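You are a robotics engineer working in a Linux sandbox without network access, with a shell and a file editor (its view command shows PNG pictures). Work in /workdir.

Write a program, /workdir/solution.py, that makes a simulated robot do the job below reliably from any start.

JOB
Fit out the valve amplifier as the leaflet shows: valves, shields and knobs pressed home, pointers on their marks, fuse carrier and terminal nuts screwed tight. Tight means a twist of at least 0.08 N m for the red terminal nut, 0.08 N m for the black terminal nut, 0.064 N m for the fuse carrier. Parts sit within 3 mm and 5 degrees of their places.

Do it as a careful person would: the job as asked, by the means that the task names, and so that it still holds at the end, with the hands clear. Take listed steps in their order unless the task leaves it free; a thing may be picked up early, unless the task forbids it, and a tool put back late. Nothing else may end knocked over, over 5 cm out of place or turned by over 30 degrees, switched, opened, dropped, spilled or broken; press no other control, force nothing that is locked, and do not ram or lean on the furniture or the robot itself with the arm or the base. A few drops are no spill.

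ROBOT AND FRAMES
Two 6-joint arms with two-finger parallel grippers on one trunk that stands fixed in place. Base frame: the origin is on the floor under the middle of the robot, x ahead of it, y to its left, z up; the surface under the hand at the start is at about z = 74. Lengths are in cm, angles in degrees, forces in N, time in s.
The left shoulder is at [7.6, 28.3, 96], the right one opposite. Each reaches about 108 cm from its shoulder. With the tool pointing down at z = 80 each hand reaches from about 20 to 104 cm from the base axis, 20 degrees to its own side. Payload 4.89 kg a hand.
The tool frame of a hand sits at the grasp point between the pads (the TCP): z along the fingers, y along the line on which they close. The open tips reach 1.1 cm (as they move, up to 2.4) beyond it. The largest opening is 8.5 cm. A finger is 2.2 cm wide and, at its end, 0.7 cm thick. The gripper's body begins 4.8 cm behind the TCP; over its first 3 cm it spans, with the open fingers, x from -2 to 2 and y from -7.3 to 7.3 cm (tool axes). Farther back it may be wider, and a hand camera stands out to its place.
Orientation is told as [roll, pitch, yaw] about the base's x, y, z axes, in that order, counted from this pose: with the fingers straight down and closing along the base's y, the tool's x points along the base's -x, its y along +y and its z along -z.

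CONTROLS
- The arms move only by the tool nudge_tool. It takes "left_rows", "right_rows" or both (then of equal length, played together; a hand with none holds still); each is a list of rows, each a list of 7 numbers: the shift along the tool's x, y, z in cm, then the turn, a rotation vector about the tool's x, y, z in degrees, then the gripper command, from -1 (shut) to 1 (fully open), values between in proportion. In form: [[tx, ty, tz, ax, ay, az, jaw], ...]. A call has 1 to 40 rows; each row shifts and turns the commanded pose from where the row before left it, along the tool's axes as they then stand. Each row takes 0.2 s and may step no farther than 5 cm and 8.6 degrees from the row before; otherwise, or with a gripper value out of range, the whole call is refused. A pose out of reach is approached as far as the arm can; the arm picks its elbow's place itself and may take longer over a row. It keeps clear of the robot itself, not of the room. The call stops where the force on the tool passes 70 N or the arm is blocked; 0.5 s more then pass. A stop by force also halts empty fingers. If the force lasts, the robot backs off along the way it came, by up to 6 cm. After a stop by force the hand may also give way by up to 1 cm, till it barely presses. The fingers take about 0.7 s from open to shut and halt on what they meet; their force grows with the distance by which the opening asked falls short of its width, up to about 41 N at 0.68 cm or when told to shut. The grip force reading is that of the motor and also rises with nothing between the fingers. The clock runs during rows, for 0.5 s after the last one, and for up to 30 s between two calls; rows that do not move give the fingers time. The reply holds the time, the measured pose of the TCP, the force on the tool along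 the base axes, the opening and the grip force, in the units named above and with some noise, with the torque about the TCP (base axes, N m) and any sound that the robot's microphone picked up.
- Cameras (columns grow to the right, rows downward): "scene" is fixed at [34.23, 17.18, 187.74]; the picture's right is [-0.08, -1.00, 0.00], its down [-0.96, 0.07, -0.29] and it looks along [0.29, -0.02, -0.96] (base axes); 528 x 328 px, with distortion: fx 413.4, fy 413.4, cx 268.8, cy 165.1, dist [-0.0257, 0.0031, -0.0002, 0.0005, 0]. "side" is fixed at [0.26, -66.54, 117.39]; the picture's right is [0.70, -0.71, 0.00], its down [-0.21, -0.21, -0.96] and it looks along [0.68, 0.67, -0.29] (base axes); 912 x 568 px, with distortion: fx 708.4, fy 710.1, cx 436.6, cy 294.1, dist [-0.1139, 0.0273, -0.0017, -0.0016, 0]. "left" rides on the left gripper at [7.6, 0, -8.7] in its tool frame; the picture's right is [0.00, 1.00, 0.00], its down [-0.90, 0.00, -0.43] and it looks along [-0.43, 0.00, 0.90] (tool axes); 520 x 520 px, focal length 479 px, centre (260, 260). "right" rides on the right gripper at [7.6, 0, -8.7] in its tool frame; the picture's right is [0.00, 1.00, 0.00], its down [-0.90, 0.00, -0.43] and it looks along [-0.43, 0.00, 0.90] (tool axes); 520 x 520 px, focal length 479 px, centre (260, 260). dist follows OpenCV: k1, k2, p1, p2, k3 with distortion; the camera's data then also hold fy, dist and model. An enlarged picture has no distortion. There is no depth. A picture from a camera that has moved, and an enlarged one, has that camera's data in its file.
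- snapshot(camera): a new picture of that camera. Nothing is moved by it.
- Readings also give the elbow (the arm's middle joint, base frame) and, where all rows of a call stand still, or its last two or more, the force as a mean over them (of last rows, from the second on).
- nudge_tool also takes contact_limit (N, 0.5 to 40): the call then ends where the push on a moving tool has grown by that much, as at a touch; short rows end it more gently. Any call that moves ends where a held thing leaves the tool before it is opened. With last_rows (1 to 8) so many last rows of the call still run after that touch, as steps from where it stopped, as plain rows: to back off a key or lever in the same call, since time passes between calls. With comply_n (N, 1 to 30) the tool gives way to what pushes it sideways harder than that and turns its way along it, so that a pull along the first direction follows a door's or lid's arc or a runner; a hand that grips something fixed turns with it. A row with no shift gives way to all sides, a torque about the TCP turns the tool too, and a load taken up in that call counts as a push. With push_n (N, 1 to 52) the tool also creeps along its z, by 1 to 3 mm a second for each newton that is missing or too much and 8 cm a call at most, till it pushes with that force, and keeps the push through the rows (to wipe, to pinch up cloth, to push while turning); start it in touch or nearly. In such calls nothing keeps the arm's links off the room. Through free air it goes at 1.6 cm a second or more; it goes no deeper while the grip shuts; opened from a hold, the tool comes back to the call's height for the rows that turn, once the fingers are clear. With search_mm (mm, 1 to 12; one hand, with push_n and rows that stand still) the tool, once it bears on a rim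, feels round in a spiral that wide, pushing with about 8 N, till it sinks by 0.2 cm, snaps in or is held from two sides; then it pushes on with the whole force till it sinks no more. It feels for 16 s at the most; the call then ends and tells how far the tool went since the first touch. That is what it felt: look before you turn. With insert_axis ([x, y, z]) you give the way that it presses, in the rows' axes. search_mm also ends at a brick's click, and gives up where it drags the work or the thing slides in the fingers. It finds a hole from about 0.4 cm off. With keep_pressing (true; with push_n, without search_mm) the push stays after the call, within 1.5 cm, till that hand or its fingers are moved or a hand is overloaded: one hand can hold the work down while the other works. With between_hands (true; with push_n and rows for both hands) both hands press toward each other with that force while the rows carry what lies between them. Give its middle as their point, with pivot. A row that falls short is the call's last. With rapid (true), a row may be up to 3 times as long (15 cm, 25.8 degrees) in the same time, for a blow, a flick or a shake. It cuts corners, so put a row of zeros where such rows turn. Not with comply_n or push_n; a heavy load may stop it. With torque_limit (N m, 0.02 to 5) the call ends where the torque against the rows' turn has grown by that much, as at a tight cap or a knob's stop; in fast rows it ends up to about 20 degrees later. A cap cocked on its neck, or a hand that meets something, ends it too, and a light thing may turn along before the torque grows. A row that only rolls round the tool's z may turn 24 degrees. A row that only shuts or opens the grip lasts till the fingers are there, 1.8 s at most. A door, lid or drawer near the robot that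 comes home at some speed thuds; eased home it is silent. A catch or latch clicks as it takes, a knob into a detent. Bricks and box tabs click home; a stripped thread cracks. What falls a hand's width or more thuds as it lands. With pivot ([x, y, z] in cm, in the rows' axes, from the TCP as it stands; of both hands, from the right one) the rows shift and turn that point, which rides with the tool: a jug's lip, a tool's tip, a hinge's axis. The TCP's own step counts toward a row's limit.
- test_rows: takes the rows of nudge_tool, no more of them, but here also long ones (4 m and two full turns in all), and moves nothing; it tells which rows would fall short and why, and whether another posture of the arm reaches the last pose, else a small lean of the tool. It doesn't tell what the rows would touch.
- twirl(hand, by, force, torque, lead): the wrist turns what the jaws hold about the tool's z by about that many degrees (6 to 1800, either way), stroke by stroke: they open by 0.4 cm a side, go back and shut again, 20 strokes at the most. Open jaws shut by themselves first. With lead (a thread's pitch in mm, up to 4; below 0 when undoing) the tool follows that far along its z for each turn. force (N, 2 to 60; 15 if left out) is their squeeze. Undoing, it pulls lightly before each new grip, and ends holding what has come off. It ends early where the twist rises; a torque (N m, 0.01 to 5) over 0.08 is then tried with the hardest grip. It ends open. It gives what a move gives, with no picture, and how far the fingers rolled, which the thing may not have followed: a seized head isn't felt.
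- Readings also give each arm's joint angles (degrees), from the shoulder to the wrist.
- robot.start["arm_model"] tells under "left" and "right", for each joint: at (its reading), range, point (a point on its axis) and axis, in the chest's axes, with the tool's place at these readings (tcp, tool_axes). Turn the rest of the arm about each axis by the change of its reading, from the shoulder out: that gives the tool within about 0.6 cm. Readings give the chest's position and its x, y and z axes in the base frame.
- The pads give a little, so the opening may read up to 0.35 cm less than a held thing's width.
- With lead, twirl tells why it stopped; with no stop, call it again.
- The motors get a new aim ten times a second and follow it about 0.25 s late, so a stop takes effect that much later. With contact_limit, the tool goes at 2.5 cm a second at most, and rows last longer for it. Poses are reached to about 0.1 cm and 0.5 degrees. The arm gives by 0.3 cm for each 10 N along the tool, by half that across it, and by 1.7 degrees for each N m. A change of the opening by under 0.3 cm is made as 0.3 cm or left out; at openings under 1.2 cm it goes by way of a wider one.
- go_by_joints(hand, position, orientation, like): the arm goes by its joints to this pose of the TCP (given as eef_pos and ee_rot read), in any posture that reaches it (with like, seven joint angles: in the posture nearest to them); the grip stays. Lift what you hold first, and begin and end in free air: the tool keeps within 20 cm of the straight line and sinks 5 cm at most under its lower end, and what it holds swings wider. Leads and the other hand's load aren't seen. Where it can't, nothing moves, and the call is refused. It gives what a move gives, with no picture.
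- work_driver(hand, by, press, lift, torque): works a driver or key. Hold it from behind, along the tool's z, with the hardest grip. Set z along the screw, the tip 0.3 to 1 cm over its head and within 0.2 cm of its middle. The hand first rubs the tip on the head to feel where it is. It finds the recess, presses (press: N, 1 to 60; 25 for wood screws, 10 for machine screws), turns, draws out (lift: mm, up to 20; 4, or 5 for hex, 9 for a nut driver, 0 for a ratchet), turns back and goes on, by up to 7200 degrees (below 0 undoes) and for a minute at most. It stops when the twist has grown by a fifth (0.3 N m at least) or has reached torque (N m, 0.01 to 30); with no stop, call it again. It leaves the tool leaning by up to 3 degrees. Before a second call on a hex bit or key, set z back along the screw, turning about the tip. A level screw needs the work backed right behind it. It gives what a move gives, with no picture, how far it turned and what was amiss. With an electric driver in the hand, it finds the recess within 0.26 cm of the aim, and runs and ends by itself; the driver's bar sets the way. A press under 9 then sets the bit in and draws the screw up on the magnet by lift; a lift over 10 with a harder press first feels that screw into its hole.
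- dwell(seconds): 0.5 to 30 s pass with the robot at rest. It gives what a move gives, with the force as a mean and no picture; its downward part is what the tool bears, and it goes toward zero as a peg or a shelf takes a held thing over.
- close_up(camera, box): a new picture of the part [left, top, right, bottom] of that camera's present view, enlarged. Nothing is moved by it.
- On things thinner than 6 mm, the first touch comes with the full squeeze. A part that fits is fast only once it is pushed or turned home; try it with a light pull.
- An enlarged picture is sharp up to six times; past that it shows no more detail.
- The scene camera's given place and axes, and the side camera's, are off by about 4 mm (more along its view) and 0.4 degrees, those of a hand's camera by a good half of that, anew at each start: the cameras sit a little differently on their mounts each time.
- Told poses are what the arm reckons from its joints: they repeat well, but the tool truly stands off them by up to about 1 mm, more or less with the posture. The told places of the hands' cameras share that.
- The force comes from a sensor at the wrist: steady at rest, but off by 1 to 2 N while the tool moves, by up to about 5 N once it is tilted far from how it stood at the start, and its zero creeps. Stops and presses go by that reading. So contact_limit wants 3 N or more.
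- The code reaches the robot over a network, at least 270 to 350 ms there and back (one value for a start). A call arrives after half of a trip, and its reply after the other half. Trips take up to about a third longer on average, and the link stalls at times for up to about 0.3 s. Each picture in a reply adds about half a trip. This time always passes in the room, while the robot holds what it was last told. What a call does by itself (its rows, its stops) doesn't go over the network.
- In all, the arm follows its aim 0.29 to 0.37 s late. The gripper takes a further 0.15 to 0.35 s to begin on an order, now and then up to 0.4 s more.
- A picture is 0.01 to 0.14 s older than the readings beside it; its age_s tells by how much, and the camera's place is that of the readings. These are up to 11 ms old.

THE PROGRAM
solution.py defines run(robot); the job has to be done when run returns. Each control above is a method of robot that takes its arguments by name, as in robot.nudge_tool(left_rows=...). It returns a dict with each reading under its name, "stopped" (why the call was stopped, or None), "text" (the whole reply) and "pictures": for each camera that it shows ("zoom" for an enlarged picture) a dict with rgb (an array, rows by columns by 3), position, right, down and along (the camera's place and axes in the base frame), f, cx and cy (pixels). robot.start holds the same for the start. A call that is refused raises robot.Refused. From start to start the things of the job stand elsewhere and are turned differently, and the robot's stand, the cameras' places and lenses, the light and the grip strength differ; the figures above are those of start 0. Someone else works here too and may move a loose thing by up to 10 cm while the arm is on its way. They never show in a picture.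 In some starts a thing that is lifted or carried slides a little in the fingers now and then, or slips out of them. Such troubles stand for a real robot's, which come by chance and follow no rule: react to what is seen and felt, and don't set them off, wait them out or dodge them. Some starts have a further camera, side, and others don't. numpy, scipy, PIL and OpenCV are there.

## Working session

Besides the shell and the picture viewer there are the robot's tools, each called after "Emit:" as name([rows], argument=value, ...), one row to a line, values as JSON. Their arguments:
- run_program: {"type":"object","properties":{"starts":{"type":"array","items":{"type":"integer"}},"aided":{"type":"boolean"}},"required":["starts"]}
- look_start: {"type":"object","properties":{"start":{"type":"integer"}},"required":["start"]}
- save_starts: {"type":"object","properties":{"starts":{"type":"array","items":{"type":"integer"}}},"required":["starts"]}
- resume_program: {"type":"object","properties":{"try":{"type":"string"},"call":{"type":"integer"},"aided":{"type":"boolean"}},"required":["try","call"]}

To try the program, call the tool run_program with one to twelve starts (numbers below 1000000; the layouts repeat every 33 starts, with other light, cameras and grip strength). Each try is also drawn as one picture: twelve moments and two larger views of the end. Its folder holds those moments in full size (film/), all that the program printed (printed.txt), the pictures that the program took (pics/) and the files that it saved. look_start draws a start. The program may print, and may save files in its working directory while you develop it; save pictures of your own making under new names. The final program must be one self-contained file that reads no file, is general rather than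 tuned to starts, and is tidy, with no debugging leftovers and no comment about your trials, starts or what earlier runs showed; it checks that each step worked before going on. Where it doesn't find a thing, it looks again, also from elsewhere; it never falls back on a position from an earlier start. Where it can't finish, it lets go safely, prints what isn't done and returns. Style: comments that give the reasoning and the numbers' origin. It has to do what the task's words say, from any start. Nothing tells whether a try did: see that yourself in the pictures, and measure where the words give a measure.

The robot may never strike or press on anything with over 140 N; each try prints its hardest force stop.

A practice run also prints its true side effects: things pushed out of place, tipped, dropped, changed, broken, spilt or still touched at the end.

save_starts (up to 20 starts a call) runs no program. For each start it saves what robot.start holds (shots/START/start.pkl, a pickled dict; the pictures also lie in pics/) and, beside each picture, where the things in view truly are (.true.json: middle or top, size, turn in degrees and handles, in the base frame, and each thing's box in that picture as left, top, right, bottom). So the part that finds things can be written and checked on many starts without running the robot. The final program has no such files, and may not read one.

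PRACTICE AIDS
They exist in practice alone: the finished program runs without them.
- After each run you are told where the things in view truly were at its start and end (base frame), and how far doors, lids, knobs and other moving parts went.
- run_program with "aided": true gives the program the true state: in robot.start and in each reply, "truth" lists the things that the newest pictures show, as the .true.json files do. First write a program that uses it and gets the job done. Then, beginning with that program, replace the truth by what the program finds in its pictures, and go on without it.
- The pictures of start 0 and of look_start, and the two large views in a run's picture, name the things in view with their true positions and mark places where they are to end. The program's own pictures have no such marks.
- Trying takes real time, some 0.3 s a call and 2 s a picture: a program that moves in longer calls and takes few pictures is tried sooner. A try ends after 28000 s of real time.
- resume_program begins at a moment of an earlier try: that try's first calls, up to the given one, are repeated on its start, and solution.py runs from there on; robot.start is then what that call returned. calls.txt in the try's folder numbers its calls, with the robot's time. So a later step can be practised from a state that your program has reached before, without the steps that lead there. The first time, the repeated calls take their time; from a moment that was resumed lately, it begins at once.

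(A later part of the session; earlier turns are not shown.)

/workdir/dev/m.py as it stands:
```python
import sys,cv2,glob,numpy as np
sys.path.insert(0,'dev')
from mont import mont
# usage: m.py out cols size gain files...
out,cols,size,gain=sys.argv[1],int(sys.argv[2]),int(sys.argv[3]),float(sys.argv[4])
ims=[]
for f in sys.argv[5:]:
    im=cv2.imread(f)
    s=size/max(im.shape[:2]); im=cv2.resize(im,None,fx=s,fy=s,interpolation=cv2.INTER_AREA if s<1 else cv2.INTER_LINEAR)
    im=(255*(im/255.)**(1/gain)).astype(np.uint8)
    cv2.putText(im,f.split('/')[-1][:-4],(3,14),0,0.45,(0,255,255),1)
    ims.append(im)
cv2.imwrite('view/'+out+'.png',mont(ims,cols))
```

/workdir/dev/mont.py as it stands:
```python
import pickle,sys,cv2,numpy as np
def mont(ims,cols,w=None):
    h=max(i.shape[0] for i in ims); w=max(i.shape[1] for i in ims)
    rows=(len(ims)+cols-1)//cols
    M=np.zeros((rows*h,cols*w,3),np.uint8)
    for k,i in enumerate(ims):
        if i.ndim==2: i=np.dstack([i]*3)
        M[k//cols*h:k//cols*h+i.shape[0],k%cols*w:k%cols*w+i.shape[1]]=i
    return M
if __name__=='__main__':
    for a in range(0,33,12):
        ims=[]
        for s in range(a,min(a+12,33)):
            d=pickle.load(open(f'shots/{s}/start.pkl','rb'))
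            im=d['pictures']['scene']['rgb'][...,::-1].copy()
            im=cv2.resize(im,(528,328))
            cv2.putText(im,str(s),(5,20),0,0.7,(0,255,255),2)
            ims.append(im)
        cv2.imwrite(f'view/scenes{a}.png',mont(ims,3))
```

```bash
cd /workdir; cat src/70_arms.py src/75_plans.py
```

```text
# ----------------------------------------------------------------------------
# Moving the arms
# ----------------------------------------------------------------------------

# Per row: a little under the 5 cm and 8.6 degrees that nudge_tool allows.
FREE_STEP, CARRY_STEP, NEAR_STEP, TURN_STEP = 4.7, 3.5, 2.0, 8.2
MAX_ROWS = 40
# Room kept on the way. The arm cuts corners and lags, by up to a centimetre.
TRAVEL_ROOM = 1.6

# Where an idle hand waits: off the table's front corner, out of the other one's way.
PARKED = {hand: Pose(np.array([33, SIDE[hand] * 58, TABLE_HEIGHT + 30]), tool_axes(0, 0, 0)) for hand in HANDS}

# Directions from which a camera may look at a place: up to 66 degrees off the vertical.
LOOKOUTS = np.array([UP] + [
    np.cos(np.radians(lean)) * UP + np.sin(np.radians(lean)) * heading(a)
    for lean in (11, 22, 33, 44, 55, 66) for a in middles(min(lean // 2 + 1, 20)) * 360])


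def line(start, end):
    """The straight path between two poses, as a function of 0..1."""
    about = turn_between(start.R, end.R)
    return lambda t: Pose(start.p + t[:, None] * (end.p - start.p), start.R @ turn(t[:, None] * about))


def joint_path(hand, poses):
    """The path through these poses that is straight in the joints, so that it
    stays within reach and within the joints' ranges."""
    joints = posture(hand, stack(poses)).joints
    way = np.append(0, np.cumsum(length(np.diff(joints, axis=0) * [1, 1, 1, 0.4, 0.4, 0.2]) + 1e-6))
    return lambda t: tool_pose(hand, np.stack([np.interp(t * way[-1], way, q) for q in joints.T], -1))


def paced(path, step):
    """Poses along a path, a row apart, with a gentle start and end."""
    t = np.linspace(0, 1, 301)
    poses = path(t)
    effort = np.maximum(length(np.diff(poses.p, axis=0)) / step,
                        length(turn_between(poses.R[:-1], poses.R[1:])) / TURN_STEP)
    effort = np.append(0, np.cumsum(effort + 1e-9))
    for count in itertools.count(1):
        pace = np.minimum(1, 0.4 * np.minimum(np.arange(count) + 1, count - np.arange(count)))
        if pace.sum() >= effort[-1]:
            return path(np.interp(np.cumsum(pace) * effort[-1] / pace.sum(), effort, t))


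def raised(hand, pose, height):
    """The pose lifted to this height, and drawn towards the shoulder as far as it
    must be to stay within reach."""
    inward = unit((SHOULDER * [1, SIDE[hand], 1] - pose.p) * [1, 1, 0])
    p = pose.p + max(height - pose.p[2], 0) * UP + np.arange(0, 30, 0.5)[:, None] * inward
    reached = posture(hand, Pose(p, np.broadcast_to(pose.R, (len(p), 3, 3)))).slack > -1
    return Pose(p[reached.argmax()], pose.R) if reached.any() else pose


class Link:
    """The robot's controls and its newest readings."""

    def __init__(self, robot):
        self.robot, self.reading = robot, robot.start

    def call(self, control, **arguments):
        try:
            reply = getattr(self.robot, control)(**arguments)
        except self.robot.Refused as refusal:
            raise Trouble(f"{control} was refused: {refusal}") from None
        if "left_eef_pos" in reply:
            self.reading = reply
        return reply


class Arm:
    def __init__(self, hand, link, bench):
        self.hand, self.link, self.bench = hand, link, bench
        self.other = None
        self.asked_opening = FULL_OPENING
        self.held = None
        self.mount = IDENTITY  # how the camera sits against its told place

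    def read(self, name):
        return np.array(self.link.reading[f"{self.hand}_{name}"], float)

    @property
    def pose(self):
        return Pose(self.read("eef_pos"), tool_axes(*self.read("ee_rot")))

    @property
    def opening(self):
        return float(np.clip(self.read("grip_width"), 0, FULL_OPENING))

    def solids(self):
        return arm_solids(self.hand, self.pose, self.opening)

    def obstacles(self, but=()):
        return self.bench.obstacles(but) + self.bench.cloths + self.other.solids()

    def room(self, poses, obstacles, opening=None, load=None):
        """For each pose, the least gap between the obstacles and the arm, the
        hand and what it carries (spheres in the tool frame); -1 if out of reach."""
        centres, radii = hand_spheres(self.opening if opening is None else opening)
        if load is not None:
            centres, radii = np.vstack([centres, load[0]]), np.append(radii, load[1])
        arm_centres, arm_radii = arm_spheres(self.hand, poses)
        gap = clearance(obstacles, np.concatenate([place(poses, centres), arm_centres], -2),
                        np.append(radii, arm_radii))
        return np.where(posture(self.hand, poses).slack > -3, gap, -1)

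    def rows(self, poses):
        """Rows from the present pose through these."""
        here = self.pose
        p, R = np.vstack([here.p, poses.p]), np.concatenate([here.R[None], poses.R])
        shifts = (np.diff(p, axis=0)[:, None] @ R[:-1])[:, 0]
        return [self.row(*step) for step in zip(shifts, turn_between(R[:-1], R[1:]))]

    def row(self, shift=(0, 0, 0), about=(0, 0, 0)):
        jaw = np.clip(2 * self.asked_opening / FULL_OPENING - 1, -1, 1)
        return [float(a) for a in (*shift, *about, jaw)]

    def nudge(self, rows, **options):
        for first in range(0, len(rows), MAX_ROWS):
            reply = self.link.call("nudge_tool", **{self.hand + "_rows": rows[first:first + MAX_ROWS]},
                                   **options)
            if reply["stopped"]:
                break
        return reply

    def follow(self, path, step):
        """Runs along a path through free air, and checks that it got there."""
        poses = paced(path, step)
        reply = self.nudge(self.rows(poses) + [self.row()])
        if reply["stopped"]:
            raise Trouble(f"the {self.hand} arm was stopped on its way: {reply['stopped']}")
        if length(self.pose.p - poses.p[-1]) > 1.5:
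            raise Trouble(f"the {self.hand} arm fell short of where it was sent")

    def move(self, goal, step=NEAR_STEP):
        self.follow(line(self.pose, goal), step)

    def settle(self, goal):
        """Takes out what is left of a move's error, to a third of a millimetre."""
        for _ in range(3):
            if length(self.pose.p - goal.p) < 0.03 and length(turn_between(self.pose.R, goal.R)) < 0.3:
                return
            self.nudge(self.rows(paced(line(self.pose, goal), NEAR_STEP)) + [self.row()])

    def grip(self, opening):
        self.asked_opening = opening
        return self.nudge([self.row()])

    def route(self, goal):
        """The lowest free path to the goal, or None. A low path is short, and
        what may slip from the fingers on it does not fall far."""
        start, obstacles = self.pose, self.obstacles()
        load = self.held and self.held.spheres()
        ends = self.room(stack([start, goal]), obstacles, load=load) - 0.15
        halfway = pick_out(joint_path(self.hand, [start, goal])(np.array([0.5])), 0)
        for height, inward in ((0, 0), (8, 0), (13, 0), (18, 0), (23, 0), (18, 15), (29, 0),
                               (29, 15), (36, 0), (36, 25), (45, 10)):
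            height += TABLE_HEIGHT
            stops = [start, raised(self.hand, start, height), raised(self.hand, goal, height), goal]
            if inward:
                stops.insert(2, raised(self.hand, shifted(halfway, -inward * X), height))
            path = joint_path(self.hand, stops)
            poses = path(np.linspace(0, 1, 70))
            # Near its ends a path can't have more room than they have.
            wanted = np.minimum.reduce([np.full(70, TRAVEL_ROOM)] + [
                room + 0.2 * length(poses.p - end.p) for room, end in zip(ends, (start, goal))])
            if (self.room(poses, obstacles, load=load) >= wanted).all():
                return path
        return None

    def travel(self, goal):
        path = self.route(goal)
        if path is None and not self.other.held:
            self.other.park()
            path = self.route(goal)
        if path is None:
            raise Trouble(f"there is no free way for the {self.hand} arm")
        self.follow(path, CARRY_STEP if self.held else FREE_STEP)

    def park(self):
        if length(self.pose.p - PARKED[self.hand].p) > 5:
            path = self.route(PARKED[self.hand])
            if path is None:
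                raise Trouble(f"the {self.hand} arm can't get out of the way")
            self.follow(path, FREE_STEP)

    def lookout(self, target, distance, cost, facing=None):
        """The best free pose from which the camera looks at the target. `cost`
        rates the camera's places; 1 is worth as much as a 120 degree move."""
        rolls = np.arange(0, 360, 30)
        eyes = np.repeat(target + distance * LOOKOUTS, len(rolls), 0)
        axes = axes_about(unit(target - eyes), X) @ turn(np.tile(rolls, len(LOOKOUTS))[:, None] * UP)
        poses = compose(Pose(eyes, axes), inverse(CAMERA))
        there = posture(self.hand, poses)
        way = np.abs(there.joints - posture(self.hand, self.pose).joints).max(-1)
        costs = np.repeat(cost(target + distance * LOOKOUTS), len(rolls)) + way / 120
        if facing is not None:
            costs += angle(axes[..., 1] * [1, 1, 0], facing) / 30
        order = [k for k in np.argsort(costs) if there.slack[k] > 2]
        obstacles = self.obstacles()
        for first in range(0, len(order), 60):
            batch = pick_out(poses, order[first:first + 60])
            free = self.room(batch, obstacles) > TRAVEL_ROOM + 0.6
            if free.any():
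                return pick_out(batch, free.argmax())
        raise Trouble(f"the {self.hand} camera can't get near enough to look")

    def picture(self, target=None, width=None):
        """A view from the hand's camera; with a target, enlarged to this width round it."""
        if target is None:
            picture = self.link.call("snapshot", camera=self.hand)["pictures"][self.hand]
        else:
            whole = self.link.robot.start["pictures"][self.hand]
            camera = compose(compose(self.pose, CAMERA), self.mount)
            x, y, depth = (target - camera.p) @ camera.R
            size = len(whole["rgb"])
            half = np.clip(whole["f"] * width / depth, size / 6, size) / 2
            u, v = np.clip(np.array([x, y]) * whole["f"] / depth + size / 2, half, size - half)
            frame = [int(round(a)) for a in (u - half, v - half, u + half, v + half)]
            picture = self.link.call("close_up", camera=self.hand, box=frame)["pictures"]["zoom"]
        view = View(picture, self.hand, self.mount)
        view.blockers = finger_solids(view.tool, self.opening) + self.other.solids()
        return view
# ----------------------------------------------------------------------------
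# Choosing how to take a part from one place to another
# ----------------------------------------------------------------------------

# A part is always held across its diameter, so its axis lies in the pads' plane. The
# slant is the angle from the tool's z to the part's foot, towards the camera. With a
# slant of 45 degrees a lying part is picked up and stood upright with the hand
# leaning equally far, and the camera sees its foot.
Grips = namedtuple("Grips", "held width slant cost")
Plan = namedtuple("Plan", "cost hand pick put opening width slant seat", defaults=[None])

# How finely grips are tried: the step of the roll about the part's axis, the depths of
# the part's axis behind the fingertips, and the room left between pad and part as the
# hand comes down. In a tight spot a pad may graze the part, which then rolls aside.
Search = namedtuple("Search", "roll_step depths rooms")
ROOMY = Search(15, (0.05, 0.3, 0.6, 1.0, 1.4, 1.9), (0.55, 0.3))
TIGHT = Search(6, (0.05, 0.25, 0.45, 0.7), (0.25, 0.1))
# The hand comes down on a part, and leaves it, from this far straight above.
APPROACH = 5.0


@lru_cache
def grips_of(shape, search):
    """The ways to hold a shape. A grip is the better, the longer the line on which
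    the pads touch it, even if they are 1.5 mm off their aim."""
    s = np.arange(0.025, shape.length, 0.05)
    radii = np.array([shape.radius_at(a) for a in s])
    # Pins, domes and a nut's collar are no places to hold; a fuse's stem is, at a pinch.
    holdable = (radii > 0.85 * max(a.r0 for a in shape.sections if a.material != "glass" or shape is SMALL_VALVE))
    holdable |= shape is FUSE_CARRIER and search is TIGHT
    heights = np.arange(shape.length - 0.15, 0, -0.6 if shape.length > 5 else -0.3)
    found = []
    for slant, height, depth in itertools.product(range(-135, 181, 15), heights, search.depths):
        R = turn((180 + slant) * Y)
        across, inward = np.abs((s - height) * R[0, 2]), depth - (s - height) * R[2, 2]
        # How far inside the pad's outline each point of the axis lies.
        inside = np.minimum.reduce([PAD_HALF_WIDTH - across, inward, PAD_LENGTH - inward])
        radius = radii[inside > -0.1].max()
        touched = (inside > 0.15) & (radii > radius - 0.06) & holdable
        held = Pose((tip_reach(2 * radius) - depth) * UP - height * R[:, 2], R)
        if touched.sum() > 5 and clearance(Part(shape, held).solids(), *hand_spheres(2 * radius + 0.5)) > 0.2:
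            # A grip also suffers from being far off the middle, and from being at the pads' very edge.
            cost = (1.2 * max(1 - 0.05 * touched.sum() / min(2.6, 0.75 * shape.length), 0)
                    + 0.2 * max(abs(s[touched].mean() - shape.length / 2) - 1.5, 0)
                    + 1.5 * max(min(0.8, 0.6 * radius) - inside[touched].max(), 0))
            found.append((held, round(2 * radius, 2), slant, cost))
    held, *rest = zip(*found)
    return Grips(stack(held), *map(np.array, rest))


@lru_cache
def padded_hand(width, opening):
    """The hand's spheres with the fingers open, but reaching as far as when they shut
    on this width. They are enlarged by a margin that grows from nothing at the tips."""
    centres, radii = hand_spheres(opening)
    centres = centres + (tip_reach(width) - tip_reach(opening)) * UP
    return centres, radii + 0.8 * np.clip((tip_reach(width) - centres[:, 2] - 2) / 8, 0, 1)


class Planner:
    def __init__(self, bench):
        self.bench = bench
        self.failed = []  # picks that did not work, as poses of the tool

    def obstacles(self, hand, but):
        other = HANDS[1 - HANDS.index(hand)]
        return self.bench.obstacles(but) + arm_solids(other, PARKED[other], FULL_OPENING)

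    def rate(self, hand, tools, widths, room, obstacles):
        """The cost of each of these poses of the tool; infinite where it can't be."""
        slack = posture(hand, tools).slack
        lean = angle(tools.R[..., 2], -UP)
        costs = 0.6 * (lean / 60) ** 2 + np.clip(6 - slack, 0, 6) / 12
        costs[(slack < -1) | (lean > 80)] = np.inf
        for width in np.unique(widths):
            centres, radii = padded_hand(width, width + 2 * room)
            # The fingertips rule out most poses, so they are tried first.
            these, tips = (widths == width) & np.isfinite(costs), centres[:, 2] > tip_reach(width) - 1
            costs[these] += np.where(clearance(obstacles, place(pick_out(tools, these), centres[tips]), radii[tips]) > room / 6, 0, np.inf)
            these &= np.isfinite(costs)
            poses = pick_out(tools, these)
            arm_centres, arm_radii = arm_spheres(hand, poses)
            spheres = np.concatenate([place(poses, centres), arm_centres], -2), np.append(radii, arm_radii + 1)
            gap = clearance(obstacles, *spheres)
            # A cloth gives way, but it is better left alone.
            into_cloth = np.maximum(0.5 - clearance(self.bench.cloths, *spheres), 0)
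            costs[these] += np.where((gap > room / 6) & (into_cloth < 2.5),
                                     2 * np.maximum(0.45 - gap, 0) + 1.2 * into_cloth, np.inf)
        return costs

    def open_above(self, hand, tool, width, room, obstacles):
        """Whether the open hand can come down to this pose."""
        above = raised(hand, tool, tool.p[2] + APPROACH)
        poses = line(tool, above)(np.linspace(0, 1, 6))
        centres, radii = padded_hand(width, width + 2 * room)
        return (length((above.p - tool.p)[:2]) < 1.6
                and clearance(obstacles, place(poses, centres), radii).min() > 0)

    def transfer(self, part, goals, search=ROOMY, slants=range(-180, 181), keyed=False, but=()):
        """The best plan that brings the part to one of the goals, which are pairs of a
        pose and a cost, or None. Unless it is keyed, it may roll about its axis."""
        grips = grips_of(part.shape, search)
        chosen = np.isin(grips.slant, slants)
        held, widths = pick_out(grips.held, chosen), grips.width[chosen]
        hold = inverse(Pose(held.p[:, None], held.R[:, None]))
        rolled = axes_about(part.axis) @ turn(np.arange(0, 360, search.roll_step)[:, None] * UP)
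        picks = compose(Pose(part.pose.p, rolled), hold)
        own = np.repeat(grips.cost[chosen, None], len(rolled), 1)
        for tool in self.failed:
            own += 2 * ((length(picks.p - tool.p) < 1.5) & (dot(picks.R[..., 2], tool.R[:, 2]) > 0.98)
                        & (np.abs(dot(picks.R[..., 1], tool.R[:, 1])) > 0.9))
        if keyed:
            # The pointer stands out from a knob's side, so it should not lie under a pad.
            own += 1.5 * (np.abs(dot(picks.R[..., 1], part.pose.R[:, 0])) > 0.75)
        widths = np.broadcast_to(widths[:, None], own.shape)
        best = Plan(np.inf, *[None] * 6)
        for room, hand in itertools.product(search.rooms, HANDS):
            extra = ROOMY.rooms[0] - room
            obstacles = self.obstacles(hand, [part, *but])
            taking = own + extra + self.rate(hand, picks, widths, room, obstacles)
            rows = np.nonzero(taking.min(1) < best.cost)[0]
            for goal, goal_cost in goals if len(rows) else ():
                puts = compose(Pose(goal.p, goal.R @ part.pose.R.T @ rolled), pick_out(hold, rows))
                putting = goal_cost + self.rate(hand, puts, widths[rows], room, obstacles)
                costs = taking[rows][:, :, None] + putting[:, None]
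                if keyed:
                    costs[:, ~np.eye(len(rolled), dtype=bool)] = np.inf
                costs = costs.reshape(len(rows), -1)
                for k in np.argsort(costs.min(1))[:12]:
                    if costs[k].min() >= best.cost:
                        break
                    i, j = divmod(costs[k].argmin(), len(rolled))
                    pick, put, width = pick_out(picks, (rows[k], i)), pick_out(puts, (k, j)), widths[rows[k], 0]
                    if (self.open_above(hand, pick, width, room, obstacles + part.solids())
                            and self.open_above(hand, put, width, room, obstacles + Part(part.shape, goal).solids())):
                        best = Plan(costs[k].min(), hand, pick, put, width + 2 * room, width,
                                    grips.slant[chosen][rows[k]])
        return best if best.hand else None

    def onto_seat(self, part, step, seat):
        """A plan that takes the part straight to its seat, or None."""
        home = self.bench.home(step, seat)
        if part.shape is FUSE_CARRIER:
            home = shifted(home, THREAD_LENGTH * UP)
        stubby = part.shape.length < 2
        plan = self.transfer(part, [(home, 0)], ROOMY, [0] if stubby else range(61), part.shape is KNOB)
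        if plan is None and stubby and step.torque:
            # A post may lie just beyond an upright hand's reach. A nut starts well
            # enough on it with a lean of a few degrees.
            goals = [(Pose(home.p, turn(lean * np.cross(UP, unit((SHOULDER * [1, SIDE[hand], 1] - home.p) * [1, 1, 0]))) @ home.R), lean / 4)
                     for hand in HANDS for lean in (1.5, 3, 4.5, 6)]
            plan = self.transfer(part, goals, ROOMY, [0])
        return plan and plan._replace(seat=seat)

    def free_place(self, part, but=()):
        """A level place in front of the board that both hands reach with ease, clear of other things."""
        span = part.shape.length / 2 + 2
        xy = grid(np.arange(TABLE[0][0] + span + 3, BOARD[0][0] - span, 1.5), np.arange(-36, 37, 3))
        points = self.bench.at(*xy.T, 0)
        others = [solid for other in self.bench.parts if other is not part for solid in other.solids()]
        crowding = 3 - clearance(others + self.bench.cloths, points[:, None] + UP, span + 3)
        costs = crowding + length(points[:, :2] - (50, 0)) / 20 + length(points - part.middle) / 40
        return points[costs.argmin()]

    def resting_goals(self, part):
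        """Poses in which the part can rest at a free place. A stubby one should stand."""
        shape, spot = part.shape, self.free_place(part)
        stubby = shape.length < 2
        goals = [(Pose(spot, np.eye(3)), 0)] if stubby else []
        for axis in heading(middles(8) * 360):
            goals.append((Pose(spot + shape.radius * UP - axis * shape.length / 2, axes_about(axis)), 5 * stubby))
        return goals

    def aside(self, part, but=()):
        """A plan that lays the part down where it can be taken in any way, or None."""
        goals = self.resting_goals(part)
        return self.transfer(part, goals, ROOMY, but=but) or self.transfer(part, goals, TIGHT, but=but)

    def in_the_way(self, part):
        """A loose neighbour that keeps the hand from this part and can be taken away."""
        near = [other for other in self.bench.loose() if other is not part]
        for other in sorted(near, key=lambda a: clearance(a.solids(), *part.spheres()) + length(a.middle - part.middle) / 10)[:3]:
            if self.aside(part, but=[other]) and self.aside(other):
                return other
        return None
```

```bash
cd /workdir; cat dev/e8.py dev/p1.py dev/log.py dev/build.py dev/cached.py dev/r1.py dev/S.py dev/D.py dev/ed.py dev/fake.py
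```

```text
def slant(lean, towards):
    return np.cos(np.radians(lean)) * UP + np.sin(np.radians(lean)) * heading(towards)
SURVEY = [((-27, 13, 0), 42, (0, 0), None),
          ((-3, 5, DECK), 27, (25, 180), 0),
          ((-3, 6, DECK), 25, (15, 200), -100),
          ((-3, 8, DECK), 25, (30, 120), 90),
          ((10, 27, 0), 40, (10, 120), None),
          ((13, 41, 0), 42, (12, 150), None),
          ((-3, 44, 0), 42, (0, 0), None),
          ((-25, 38, 0), 42, (0, 0), None),
          ((-9, 24, 0), 40, (20, 180), None)]
def run(robot):
    T0 = _time.time()
    link = Link(robot)
    frame, score = find_board([View(robot.start["pictures"]["scene"], "scene")])
    bench = Bench(frame)
    arms = [Arm(h, link, bench) for h in HANDS]
    arms[0].other, arms[1].other = arms[1], arms[0]
    try:
        for arm in arms:
            arm.other.park()
            s = SIDE[arm.hand]
            for (x, y, z), distance, (lean, towards), facing in SURVEY:
                target = bench.at(x, s * y, z); wish = frame.R @ slant(lean, s * towards)
                goal = arm.lookout(target, distance, lambda eyes: angle(eyes - target, wish) / 12,
                                   None if facing is None else heading(s * facing))
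                arm.travel(goal)
                v = arm.picture()
        arm.park()
        pass
    except Trouble as t:
        print("TROUBLE", t)
    _save()
from lab import *
L=pickle.load(open('dev/labels.pkl','rb'))
def ready(s,run=None):
    b,V=prepared(run or surveyrun(s))
    for v in V: v.expect(b.furniture()[:-2])
    for h in HANDS:
        W=[v for v in V if v.source==h]; c=colour_cast(W)
        for v in W: classify(v,c); v.cast=c
    b.leaflet,sc=find_leaflet(b,V)
    for v in V: v.expect(b.obstacles()); classify(v,v.cast)
    b.cloths=find_cloths(b,V)
    return b,V,sc
if __name__=='__main__':
  for s in map(int,sys.argv[1:]):
    t0=time.time(); b,V,sc=ready(s); t1=time.time(); P=spots(b,V)
    print(s,'leaflet',b.local(b.leaflet.p),bearing(b.leaflet.R[:,0]).round(1),round(sc,2),'cloths',[(b.local(h.pose.p),(h.field<0).sum(),(h.field<0).any((0,1)).sum()) for h in b.cloths],'spots',len(P),round(t1-t0,1))
    for name,sh in SH.items():
        t0=time.time(); T=[Part(sh,Pose(*p)) for n,p,_,_ in L[s] if n==name]
        C=candidates(b,sh,V,P,len(T)*4+8); good=[[] for t in T]; bad=[]
        for p,e,c in C:
            k=[i for i,t in enumerate(T) if length(t.middle-p.middle)<.5 and (abs(dot(t.axis,p.axis)) if sh in(SHIELD,) else dot(t.axis,p.axis))>.95]
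            (good[k[0]] if k else bad).append((round(e*c,2),round(e,2),round(float(c),2)))
        f=lambda x:'%.2f/%.2f'%x[1:]
        print(f'  {name:19}',[f(max(g)) if g else None for g in good],'| bad',[f(x) for x in sorted(bad)[::-1][:4]],round(time.time()-t0,1))
# ---- development only: log every call ----
import pickle as _pickle, time as _time
np.set_printoptions(precision=2, suppress=True, linewidth=200)
_LOG = []
_call = Link.call
def _logged(self, control, **arguments):
    t0 = _time.time()
    reply = _call(self, control, **arguments)
    slim = {k: v for k, v in reply.items() if k != "pictures"}
    slim["pictures"] = {c: {k: v for k, v in p.items() if k != "rgb"} for c, p in reply.get("pictures", {}).items()}
    _LOG.append((control, arguments, slim, _time.time() - t0, _time.process_time()))
    return reply
Link.call = _logged
def _save():
    _pickle.dump(_LOG, open("log.pkl", "wb"))
"""Concatenate src/*.py (and optional dev footers) into a file."""
import sys,glob
def source(extra=()):
    parts=[open(f).read().strip('\n') for f in sorted(glob.glob('/workdir/src/*.py'))]+[open(f).read() for f in extra]
    return '\n\n\n'.join(parts)+'\n'
if __name__=='__main__':
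    open('/workdir/solution.py','w').write(source(sys.argv[1:]))
    compile(open('/workdir/solution.py').read(),'solution.py','exec')
from lab import *
def cached(s):
    d=pickle.load(open(f'/workdir/dev/cache/{s}.pkl','rb')); b=Bench(Pose(*d['frame'])); b.leaflet=Pose(*d['leaflet'])
    b.parts=[Part(SH[n],Pose(*p)) for n,p in d['parts']]; b.cloths=[Heap(b.frame,c,f) for c,f in d['cloths']]
    b.mounts={h:Pose(*m) for h,m in d['mounts'].items()}
    for p in b.parts:
        t=min((t for t in truths(s) if t['name']==p.shape.name),key=lambda t:length(p.middle-t['centre']))
        a=p.axis
        if p.shape.length<2:
            a=np.cos(np.radians(t['tilt']))*UP+np.sin(np.radians(t['tilt']))*(heading(t['yaw']+90.) if t['tilt']>60 else heading(180.))
        elif t['tilt']>45: a=np.cos(np.radians(t['tilt']))*UP+np.sin(np.radians(t['tilt']))*unit(a*[1,1,0])
        else: a=UP
        p.pose=Pose(np.array(t['centre'])+[0,0,.03]-a*p.shape.length/2,axes_about(a,heading(t['yaw']+90.)))
    return b
from cached import *
for sh in SH.values():
    t0=time.time(); g=grips_of(sh,ROOMY); print(sh.name,len(g.cost),np.unique(g.width.round(2)),np.unique(g.slant),round(time.time()-t0,2)) if len(sys.argv)==1 else 0
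def desc(p,part):
    held=compose(inverse(p.pick),part.pose); tipz=tip_reach(p.width)
    return f"{p.hand[0]}{p.slant} c{p.cost:.1f} w{p.width:.1f}/{p.opening-p.width:.1f} s{-dot(held.p-(tipz-1)*UP,held.R[:,2]):.1f}"
for s in map(int,sys.argv[1:]):
    b=cached(s); P=Planner(b); out=[]; t0=time.time()
    for step in STEPS:
        for seat in step.seats:
            loose=[p for p in b.loose() if p.shape is step.shape]
            if not loose: out.append('MISSING'); continue
            part=min(loose,key=lambda p:b.local(p.middle)[1]*np.sign(step.seats[-1].y-step.seats[0].y))
            txt=step.shape.name[:3]
            for k in range(4):
                plan=P.onto_seat(part,step,seat)
                if plan: txt+=' '+desc(plan,part); part.pose=b.home(step,seat); part.seat=seat; break
                who=part; plan=P.aside(part)
                if not plan:
                    who=P.in_the_way(part)
                    if not who: txt+=' STUCK %s'%b.local(part.middle); b.parts.remove(part); break
                    plan=P.aside(who); txt+=' CLEAR '+who.shape.name
                txt+=' ASIDE '+desc(plan,who)
                g=min(P.resting_goals(who),key=lambda g:length(g[0].R[:,2]-(plan.put.R@plan.pick.R.T@who.axis)))[0]; who.pose=g
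            if 'STUCK' in txt or 'CLEAR' in txt or '/0.2' in txt or '/0.5' in txt or max(float(a[1:]) for a in txt.split() if a[0]=='c')>2.9 or os.environ.get('ALL'): out.append(txt.replace('/1.1',''))
    print(s,round(time.time()-t0),' | '.join(out))
"""from S import *  -> everything of the present sources."""
import sys,glob
sys.path.insert(0,'/workdir/dev')
for _f in sorted(glob.glob('/workdir/src/*.py')):
    exec(compile(open(_f).read(),_f,'exec'),globals())
np.set_printoptions(precision=2,suppress=True,linewidth=200)
from S import *
import pickle, time, os
from truth import things, chassis
from mont import mont
def survey(run):
    """views of a logged run, with the told tool pose and opening"""
    log=pickle.load(open(run+'/log.pkl','rb')); files=sorted(f for f in glob.glob(run+'/pics/*.png') if '/000_' not in f)
    out=[]; rd=None; k=0; note=None
    for c,a,r,*_ in log:
        if c=='note': note=a; continue
        if 'left_eef_pos' in r and c not in('snapshot','close_up'): rd=r
        for name,p in r['pictures'].items():
            p=dict(p); p['rgb']=cv2.imread(files[k])[...,::-1]; h=a['camera']
            if h in HANDS:
                tool=Pose(np.array(rd[h+'_eef_pos']),tool_axes(*rd[h+'_ee_rot'])); o=min(rd[h+'_grip_width'],8.5)
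                v=View(p,h); v.blockers=finger_solids(v.tool,o); v.opening=o; v.reply=r; v.before=rd
            else: v=View(p,h)
            v.note=note; v.rgb=p['rgb']; v.file=files[k]; out.append(v); k+=1
    return out
def startno(run): return int(run.split('start')[-1])
def start_scene(s):
    st=pickle.load(open(f'/workdir/shots/{s%33}/start.pkl','rb')); return View(st['pictures']['scene'],'scene')
def draw(view,items,scale=2,gamma=1.3,crop=None):
    im=cv2.resize((255*(view.rgb[...,::-1]/255.)**(1/gamma)).astype(np.uint8),None,fx=scale,fy=scale,interpolation=cv2.INTER_CUBIC)
    for pts,col in items:
        for u,v in (view.project(pts.reshape(-1,3))[0]+0.5)*scale-0.5:
            if abs(u)<1e4 and abs(v)<1e4: cv2.circle(im,(int(u*16),int(v*16)),12,col,-1,cv2.LINE_AA,4)
    if crop is not None:
        c,w=crop; (u,v),d=view.project(c); h=w/2*view.f/d*scale
        M=np.array([[200/h,0,200-(u+.5)*scale*200/h],[0,200/h,200-(v+.5)*scale*200/h]]); im=cv2.warpAffine(im,M,(400,400),flags=cv2.INTER_AREA)
    return im
def sub(f,a,b,cnt=1):
    s=open(f).read(); assert a in s,(f,a); open(f,'w').write(s.replace(a,b,cnt))
def between(f,a,b,new):
    s=open(f).read(); i=s.index(a); j=s.index(b,i) if b else len(s); open(f,'w').write(s[:i]+new+s[j:])
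"""A kinematic stand-in for the robot (no physics, blank pictures)."""
import pickle, numpy as np
from scipy.spatial.transform import Rotation
class Fake:
    class Refused(Exception): pass
    def __init__(s,start,G):
        s.start=pickle.load(open(f'/workdir/shots/{start}/start.pkl','rb')); s.G=G
        s.r={k:v for k,v in s.start.items() if k!='pictures'}; s.r['pictures']={}
    def nudge_tool(s,**kw):
        G=s.G
        for h in G['HANDS']:
            rows=kw.get(h+'_rows')
            if not rows: continue
            p=np.array(s.r[h+'_eef_pos']); R=G['tool_axes'](*s.r[h+'_ee_rot'])
            assert len(rows)<=40
            for r in rows:
                assert np.linalg.norm(r[:3])<=5 and (np.linalg.norm(r[3:6])<=8.6 or np.linalg.norm(r[3:5])<1e-6),r
                p=p+R@r[:3]; R=R@G['turn'](np.array(r[3:6]))
            s.r=dict(s.r); s.r[h+'_eef_pos']=p; s.r[h+'_ee_rot']=Rotation.from_matrix(R@np.diag([-1,1,-1.])).as_euler('xyz',degrees=True)
            s.r[h+'_grip_width']=(r[6]+1)*4.25; s.r['t']=round(s.r['t']+0.2*len(rows)+0.9,1)
        return s.r
    def close_up(s,camera,box): return {"pictures":{"zoom":s.snapshot(camera)["pictures"][camera]},"stopped":None}
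    def snapshot(s,camera):
        G=s.G; pic=dict(s.start['pictures'][camera])
        if camera in G['HANDS']:
            c=G['compose'](G['Pose'](np.array(s.r[camera+'_eef_pos']),G['tool_axes'](*s.r[camera+'_ee_rot'])),G['CAMERA'])
            pic.update(position=c.p,right=c.R[:,0],down=c.R[:,1],along=c.R[:,2])
        return {'pictures':{camera:pic},'stopped':None}
```

```bash
cd /workdir; cat dev/lab.py dev/q1.py dev/q5.py; ls runs | tr '\n' ' '; cat dev/e7.py | head -120
```

```text
"""Calibrated survey views + labelled part poses, cached."""
from D import *
SH={s.name:s for s in (POWER_VALVE,RECTIFIER,SMALL_VALVE,SHIELD,KNOB,RED_NUT,BLACK_NUT,FUSE_CARRIER)}
def surveyrun(s): return f'runs/{8 if s<12 else 10 if s<24 else 11:03d}_start{s}'
def prepared(run):
    s=startno(run); V=[v for v in survey(run) if v.source in HANDS][:18]
    b=Bench(level_frame(*chassis(s)[:2],74,0)); m,b.support=calibrate(b,V); b.mounts=m
    return b,V
def truths(s): return [t for t in things(s) if t['name'] in SH]
from lab import *
from mont import mont
exec(open('dev/e7data.py').read())
def closeviews(s):
    d=_D[s]; P=lambda a: Pose(np.array(a[0]),np.array(a[1]))
    b=Bench(P(d['frame'])); b.leaflet=P(d['leaflet']); b.parts=[Part(SH[n],P((p,R))) for n,p,R in d['parts']]
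    out={}
    for v in survey(f'runs/009_start{s}'):
        v.camera=compose(v.told,P(d['mounts'][v.source])); out.setdefault(v.note['part'],[]).append(v)
    return b,out
if __name__=='__main__':
    ims=[]
    for s in (0,5,7,4):
        b,C=closeviews(s)
        for i,V in C.items():
            if b.parts[i].shape in (SHIELD,KNOB) or (s==4 and b.parts[i].shape==BLACK_NUT):
                if s in(7,) : continue
                row=[cv2.resize((255*(v.rgb[...,::-1]/255.)**(1/1.5)).astype(np.uint8),(160,160),interpolation=cv2.INTER_AREA) for v in V]
                ims+=row+[np.zeros((160,160,3),np.uint8)]*(6-len(row)); print(s,i,b.parts[i].shape.name)
    cv2.imwrite('view/a.png',mont(ims,12))
from p2 import *
s=7; b,V,_=ready(s); d=pickle.load(open(f'dev/cache/{s}.pkl','rb')); ims=[]
for n,p in d['parts']:
    p=Part(SH[n],Pose(*p))
    if p.shape is SMALL_VALVE:
        print(b.local(p.middle),p.axis)
        for v in nearest_views(V,p.middle,4): P,T,k=p.shape.edges(p.pose.p,p.axis,v.camera.p); ims.append(draw(v,[(P[k],(0,255,255))],scale=3,crop=(p.middle,10)))
print([(round(m,2),b.local(p.middle)) for m,p in in_racks(b,SMALL_VALVE,V)])
cv2.imwrite('view/a.png',mont([cv2.resize(i,(280,280)) for i in ims],4))
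003_start0 004_start0 005_start0 005_start3 006_start0 007_start0 008_start0 008_start1 008_start10 008_start11 008_start2 008_start3 008_start4 008_start5 008_start6 008_start7 008_start8 008_start9 009_start0 009_start4 009_start5 009_start7 010_start12 010_start13 010_start14 010_start15 010_start16 010_start17 010_start18 010_start19 010_start20 010_start21 010_start22 010_start23 011_start24 011_start25 011_start26 011_start27 011_start28 011_start29 011_start30 011_start31 011_start32 def run(robot):
    d = min(_D.values(), key=lambda d: length(np.array(d['key']) - robot.start['left_eef_pos']))
    P = lambda a: Pose(np.array(a[0]), np.array(a[1]))
    SH = {s.name: s for s in (POWER_VALVE, RECTIFIER, SMALL_VALVE, SHIELD, KNOB, RED_NUT, BLACK_NUT, FUSE_CARRIER)}
    link = Link(robot); bench = Bench(P(d['frame'])); bench.leaflet = P(d['leaflet'])
    bench.parts = [Part(SH[n], P((p, R))) for n, p, R in d['parts']]
    arms = {h: Arm(h, link, bench) for h in HANDS}
    arms['left'].other, arms['right'].other = arms['right'], arms['left']
    for h in HANDS: arms[h].mount = P(d['mounts'][h])
    bench.obstacles0 = bench.obstacles
    bench.obstacles = lambda but=(): bench.obstacles0(but) + [box(bench.frame, (-22, 4), (44, 70), (0, 13)), box(bench.frame, (-20, 10), (-62, -44), (0, 5))]
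    n = 0
    for h in HANDS:
        arm = arms[h]; arm.other.park()
        for i in d['todo']:
            part = bench.parts[i]
            if (bench.local(part.middle)[1] > 0) != (h == 'left'): continue
            used = []
            for k in range(6):
                def cost(eyes):
                    e = unit(eyes - part.middle)
                    return sum(np.maximum(55 - angle(e, u), 0) / 12 for u in used) + 0 * e[:, 0] + 3 * hidden(bench.obstacles([part]), part.middle, eyes)
                try:
                    goal = arm.lookout(part.middle, 21, cost); arm.travel(goal)
                except Trouble as t:
                    continue
                used.append(unit(compose(goal, CAMERA).p - part.middle))
                if n < 6:
                    for _ in range(3): arm.nudge([arm.row()])
                n += 1
                _LOG.append(('note', {'part': i}, {'pictures': {}}))
                arm.picture(part.middle, part.shape.length + 2.5)
    arm.park()
    _save()
```

View /workdir/start0/pics/000_side.png

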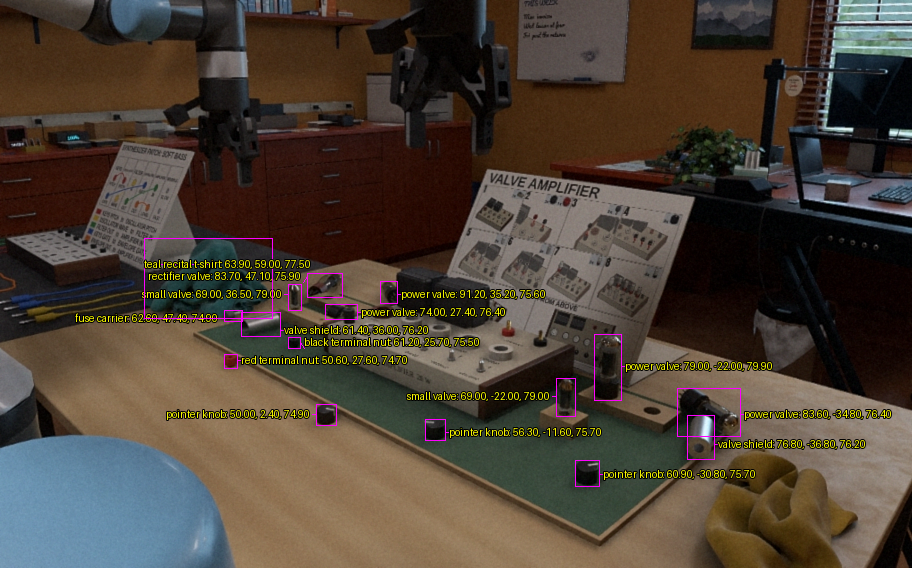

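```bash
cd /workdir; ls view | head -50; ls runs/003_start0/pics runs/004_start0/pics | tr '\n' ' '; cat dev/e5.py; cat dev/e6.py
```

```text
a.png
b.png
ba_fuse.png
ba_knob.png
ba_nut.png
ba_power.png
ba_rect.png
ba_shield.png
ba_small.png
c.png
scenes0.png
scenes12.png
scenes24.png
runs/003_start0/pics: 000_left.json 000_left.png 000_right.json 000_right.png 000_scene.json 000_scene.png 000_side.json 000_side.png 003_right.json 003_right.png 004_zoom.json 004_zoom.png 005_zoom.json 005_zoom.png 006_zoom.json 006_zoom.png 008_zoom.json 008_zoom.png 009_zoom.json 009_zoom.png 010_zoom.json 010_zoom.png 011_zoom.json 011_zoom.png 013_right.json 013_right.png 016_right.json 016_right.png 017_zoom.json 017_zoom.png 018_zoom.json 018_zoom.png 019_zoom.json 019_zoom.png 020_zoom.json 020_zoom.png 021_zoom.json 021_zoom.png 022_zoom.json 022_zoom.png  runs/004_start0/pics: 000_left.json 000_left.png 000_right.json 000_right.png 000_scene.json 000_scene.png 000_side.json 000_side.png 002_zoom.json 002_zoom.png 004_zoom.json 004_zoom.png 007_zoom.json 007_zoom.png 009_zoom.json 009_zoom.png 012_zoom.json 012_zoom.png 014_zoom.json 014_zoom.png 017_zoom.json 017_zoom.png 019_zoom.json 019_zoom.png 023_zoom.json 023_zoom.png 025_zoom.json 025_zoom.png 029_zoom.json 029_zoom.png 031_zoom.json 031_zoom.png 034_zoom.json 034_zoom.png 036_zoom.json 036_zoom.png 038_zoom.json 038_zoom.png 041_zoom.json 041_zoom.png 046_right.json 046_right.png 049_right.json 049_right.png 051_right.json 051_right.png 053_right.json 053_right.png 054_left.json 054_left.png def unit(v): v=np.array(v,float); return v/np.linalg.norm(v)
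def tilted(pins,alpha=45):
    # tool for a part whose pins point along 'pins' (horizontal); camera on the pins' side
    a=unit(pins); dn=unit(np.array([0,0,-1.])-a*(-a[2])); c,s=np.cos(np.radians(alpha)),np.sin(np.radians(alpha))
    z=c*a+s*dn; x=s*a-c*dn
    return np.c_[x,np.cross(z,x),z]
def run(robot):
    b=Bot(robot); h='left'; R=rpy2R([0,0,0]); b.jaw[h]=J(4)
    go(b,h,[79.8,-4.0,83.6],R)
    for i in range(3):
        b.last=robot.twirl(hand=h,by=1800,force=15,torque=0.12,lead=1.0); rep(b,h,'twirl'); zoom(b,h)
        if 'twist' in b.last['text'] or b.last['stopped']: print(b.last['text']); break
    p,Rr=b.pose(h); go(b,h,p+[0,0,10],Rr,J(4))
    b.move(h,p+[0,0,10],rpy2R([0,0,-90]))
    # fuse carrier: head middle at (61.66,47.3,74.9), stem toward +x
    a=[np.cos(np.radians(3)),np.sin(np.radians(3)),0]; R=tilted(a)
    go(b,h,[60,47,95],R,J(3.2))
    head=np.array([61.66,47.3,74.9]); 
    p=head+[0,0,1.75]-unit(a)*0.9   # lowest pad corner under the head's middle
    go(b,h,p+[0,0,5],R); zoom(b,h); go(b,h,p,R); zoom(b,h); grip(b,h,-1); zoom(b,h)
    local=R.T@(head-p); print('local',local)
    go(b,h,p+[0,0,15],R); zoom(b,h)
    R=rpy2R([0,-45,0]); t=np.array([66.2,17.1,82.2+2.0+0.7])
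    go(b,h,t-R@local+[0,0,6],R); go(b,h,t-R@local+[0,0,0.8],R); zoom(b,h,(140,180,380,420))
    steps(b,h,np.array([0,0,-0.25]),14,6); zoom(b,h,(140,180,380,420))
    grip(b,h,J(3.2)); zoom(b,h,(140,180,380,420))
    p,_=b.pose(h); go(b,h,p-R[:,2]*4,R); R=rpy2R([0,0,0]); go(b,h,[66.2,17.1,92],R); zoom(b,h)
def slant(lean, towards):
    return np.cos(np.radians(lean)) * UP + np.sin(np.radians(lean)) * heading(towards)
SURVEY = [((-27, 13, 0), 42, (0, 0), None),
          ((-3, 5, DECK), 27, (25, 180), 0),
          ((-3, 6, DECK), 25, (15, 200), -100),
          ((-3, 8, DECK), 25, (30, 120), 90),
          ((10, 27, 0), 40, (10, 120), None),
          ((13, 41, 0), 42, (12, 150), None),
          ((-3, 44, 0), 42, (0, 0), None),
          ((-25, 38, 0), 42, (0, 0), None),
          ((-9, 24, 0), 40, (20, 180), None)]
def run(robot):
    T0 = _time.time()
    link = Link(robot)
    frame, score = find_board([View(robot.start["pictures"]["scene"], "scene")])
    bench = Bench(frame)
    arms = [Arm(h, link, bench) for h in HANDS]
    arms[0].other, arms[1].other = arms[1], arms[0]
    try:
        for arm in arms:
            arm.other.park()
            s = SIDE[arm.hand]
            for (x, y, z), distance, (lean, towards), facing in SURVEY:
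                target = bench.at(x, s * y, z); wish = frame.R @ slant(lean, s * towards)
                goal = arm.lookout(target, distance, lambda eyes: angle(eyes - target, wish) / 12,
                                   None if facing is None else heading(s * facing))
                arm.travel(goal)
                print(arm.hand, link.reading["t"], arm.pose.p - goal.p, turn_between(arm.pose.R, goal.R), posture(arm.hand, goal).joints)
                v = arm.picture()
                print("   cam off", compose(inverse(arm.pose), v.told).p - CAMERA.p, turn_between(compose(arm.pose, CAMERA).R, v.told.R))
        arm.park()
        link.call("snapshot", camera="scene")
    except Trouble as t:
        print("TROUBLE", t)
    print("real", _time.time() - T0, "cpu", _time.process_time(), "robot", link.reading["t"])
    _save()
```

```bash
cd /workdir; python dev/m.py a 4 400 1.3 runs/003_start0/pics/00{4,5,6,8,9}_zoom.png runs/003_start0/pics/01{0,1}_zoom.png runs/003_start0/pics/003_right.png; cut -c1-260 runs/007_start0/printed.txt | head -40; tail -5 runs/007_start0/calls.txt
```

```text
go 378.0 [79.81, -3.98, 83.63] [0.4, -0.3, 0.0] F [-0.4, 0.3, -0.3] T [-0.05, -0.05, 0.0] w 4.03 0.1 None []
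twirl 414.9 [79.85, -4.01, 83.52] [0.3, -0.2, 0.5] F [-0.5, 0.5, 0.2] T [-0.07, -0.08, 0.01] w 2.84 0.1 the twist at the wrist rose to the torque asked for ['fingers rolled: 352.0', 'strokes: 5', 'stopped: the twist at the wrist rose to the torque asked for']
t: 414.9
left_eef_pos: [79.85, -4.01, 83.52]
left_ee_rot: [0.3, -0.2, 0.5]
left_ft_force: [-0.5, 0.5, 0.2]
left_mean force: [-0.41, 0.49, 0.09]
left_torque: [-0.07, -0.08, 0.01]
left_grip_width: 2.84
left_grasp_force: 0.1
left_joint angles: [23.2, 62.2, 0.0, 39.7, 101.9, 90.3, 23.6]
left_elbow: [40.3, 26.6, 115.8]
right_eef_pos: [55.05, -30.04, 100.07]
right_ee_rot: [-0.2, 0.1, -0.2]
right_ft_force: [-0.2, 0.1, -0.5]
right_mean force: [0.12, 0.01, -0.68]
right_torque: [-0.01, -0.03, 0.0]
right_grip_width: 4.54
right_grasp_force: 0.1
right_joint angles: [-1.6, 2.9, 0.0, 108.3, 111.1, 90.2, -1.4]
right_elbow: [8.19, -41.4, 138.41]
chest position: [-0.01, -0.02, 96.0]
chest axes: [[1.0, 0.0, 0.0], [0.0, 1.0, 0.0], [0.0, 0.0, 1.0]]
fingers rolled: 352.0
strokes: 5
stopped: the twist at the wrist rose to the torque asked for
go 419.3 [79.84, -4.01, 93.49] [0.3, -0.2, 0.5] F [-0.5, 0.0, -0.4] T [0.0, -0.08, 0.0] w 4.03 0.0 None []
go 428.5 [62.63, 39.99, 95.04] [5.4, 39.6, -161.4] F [0.1, 2.3, -2.2] T [-0.19, -0.19, -0.22] w 3.17 0.1 None []
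go 432.1 [62.55, 40.16, 94.18] [5.1, 40.2, -161.6] F [-0.1, 2.5, -2.1] T [-0.22, -0.18, -0.24] w 3.17 0.0 None []
go 436.1 [62.47, 40.37, 92.77] [5.3, 40.6, -161.1] F [-0.5, 2.4, -2.4] T [-0.2, -0.26, -0.24] w 3.17 0.0 None []
grip 438.5 [62.46, 40.38, 92.78] [5.3, 40.6, -161.1] F [-0.6, 2.2, -2.1] T [-0.19, -0.25, -0.22] w 0.0 33.6 None []
local [-0.6  -0.    1.87]
go 442.4 [62.46, 40.49, 92.7] [5.3, 40.6, -161.1] F [-0.6, 2.5, -1.9] T [-0.22, -0.23, -0.24] w 0.0 33.2 None []
go 450.4 [64.5, 17.07, 91.86] [0.1, -45.1, 0.1] F [-0.6, 3.1, -2.8] T [-0.3, -0.33, -0.33] w 0.0 33.1 None []
go 454.1 [64.51, 17.03, 86.52] [-0.7, -45.1, 0.6] F [-0.1, 3.1, -2.6] T [-0.29, -0.26, -0.33] w 0.0 33.1 None []
  step 456.3 [64.49, 17.04, 86.29] [-0.6, -45.1, 0.5] F [-0.1, 2.7, -3.0] T [-0.25, -0.29, -0.28] w 0.0 32.7 None []
  step 458.0 [64.49, 17.02, 85.99] [-0.6, -45.1, 0.5] F [-0.1, 3.3, -2.6] T [-0.31, -0.26, -0.34] w 0.0 33.7 None []
  step 459.7 [64.5, 17.03, 85.78] [-0.6, -45.1, 0.5] F [-0.3, 2.9, -2.7] T [-0.28, -0.29, -0.31] w 0.0 32.8 None []
  step 461.4 [64.49, 17.02, 85.51] [-0.6, -45.1, 0.6] F [-0.3, 3.1, -2.7] T [-0.29, -0.29, -0.32] w 0.0 33.0 None []
  step 463.2 [64.5, 17.02, 85.31] [-0.6, -45.1, 0.5] F [-0.4, 3.2, -2.9] T [-0.3, -0.31, -0.32] w 0.0 32.7 None []
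220 478.8 s nudge_tool
221 481.0 s nudge_tool
222 482.3 s dwell
223 483.4 s nudge_tool
224 483.7 s close_up
```

View /workdir/view/out.png

```text
The path /workdir/view/out.png does not exist. Please provide a valid path.
```

```bash
cd /workdir; cat dev/m.py; ls -lt view | head -4; ls -lt . | head
```

```text
import sys,cv2,glob,numpy as np
sys.path.insert(0,'dev')
from mont import mont
# usage: m.py out cols size gain files...
out,cols,size,gain=sys.argv[1],int(sys.argv[2]),int(sys.argv[3]),float(sys.argv[4])
ims=[]
for f in sys.argv[5:]:
    im=cv2.imread(f)
    s=size/max(im.shape[:2]); im=cv2.resize(im,None,fx=s,fy=s,interpolation=cv2.INTER_AREA if s<1 else cv2.INTER_LINEAR)
    im=(255*(im/255.)**(1/gain)).astype(np.uint8)
    cv2.putText(im,f.split('/')[-1][:-4],(3,14),0,0.45,(0,255,255),1)
    ims.append(im)
cv2.imwrite('view/'+out+'.png',mont(ims,cols))
total 20480
-rw-r--r-- 1 agent agent 2041921 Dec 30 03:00 a.png
-rw-r--r-- 1 agent agent  730145 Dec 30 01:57 ba_small.png
-rw-r--r-- 1 agent agent  665712 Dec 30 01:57 ba_fuse.png
total 112
drwxr-xr-x  3 agent agent  4096 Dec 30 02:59 dev
drwxr-xr-x 45 agent agent  4096 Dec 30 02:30 runs
-rw-r--r--  1 agent agent 83251 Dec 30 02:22 solution.py
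drwxr-xr-x  2 agent agent  4096 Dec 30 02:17 src
drwxr-xr-x  2 agent agent  4096 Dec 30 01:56 view
drwxr-xr-x 35 agent agent  4096 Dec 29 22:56 shots
drwxr-xr-x  2 agent agent  4096 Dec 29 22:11 pics
drwxr-xr-x  3 agent agent  4096 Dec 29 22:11 start0
```

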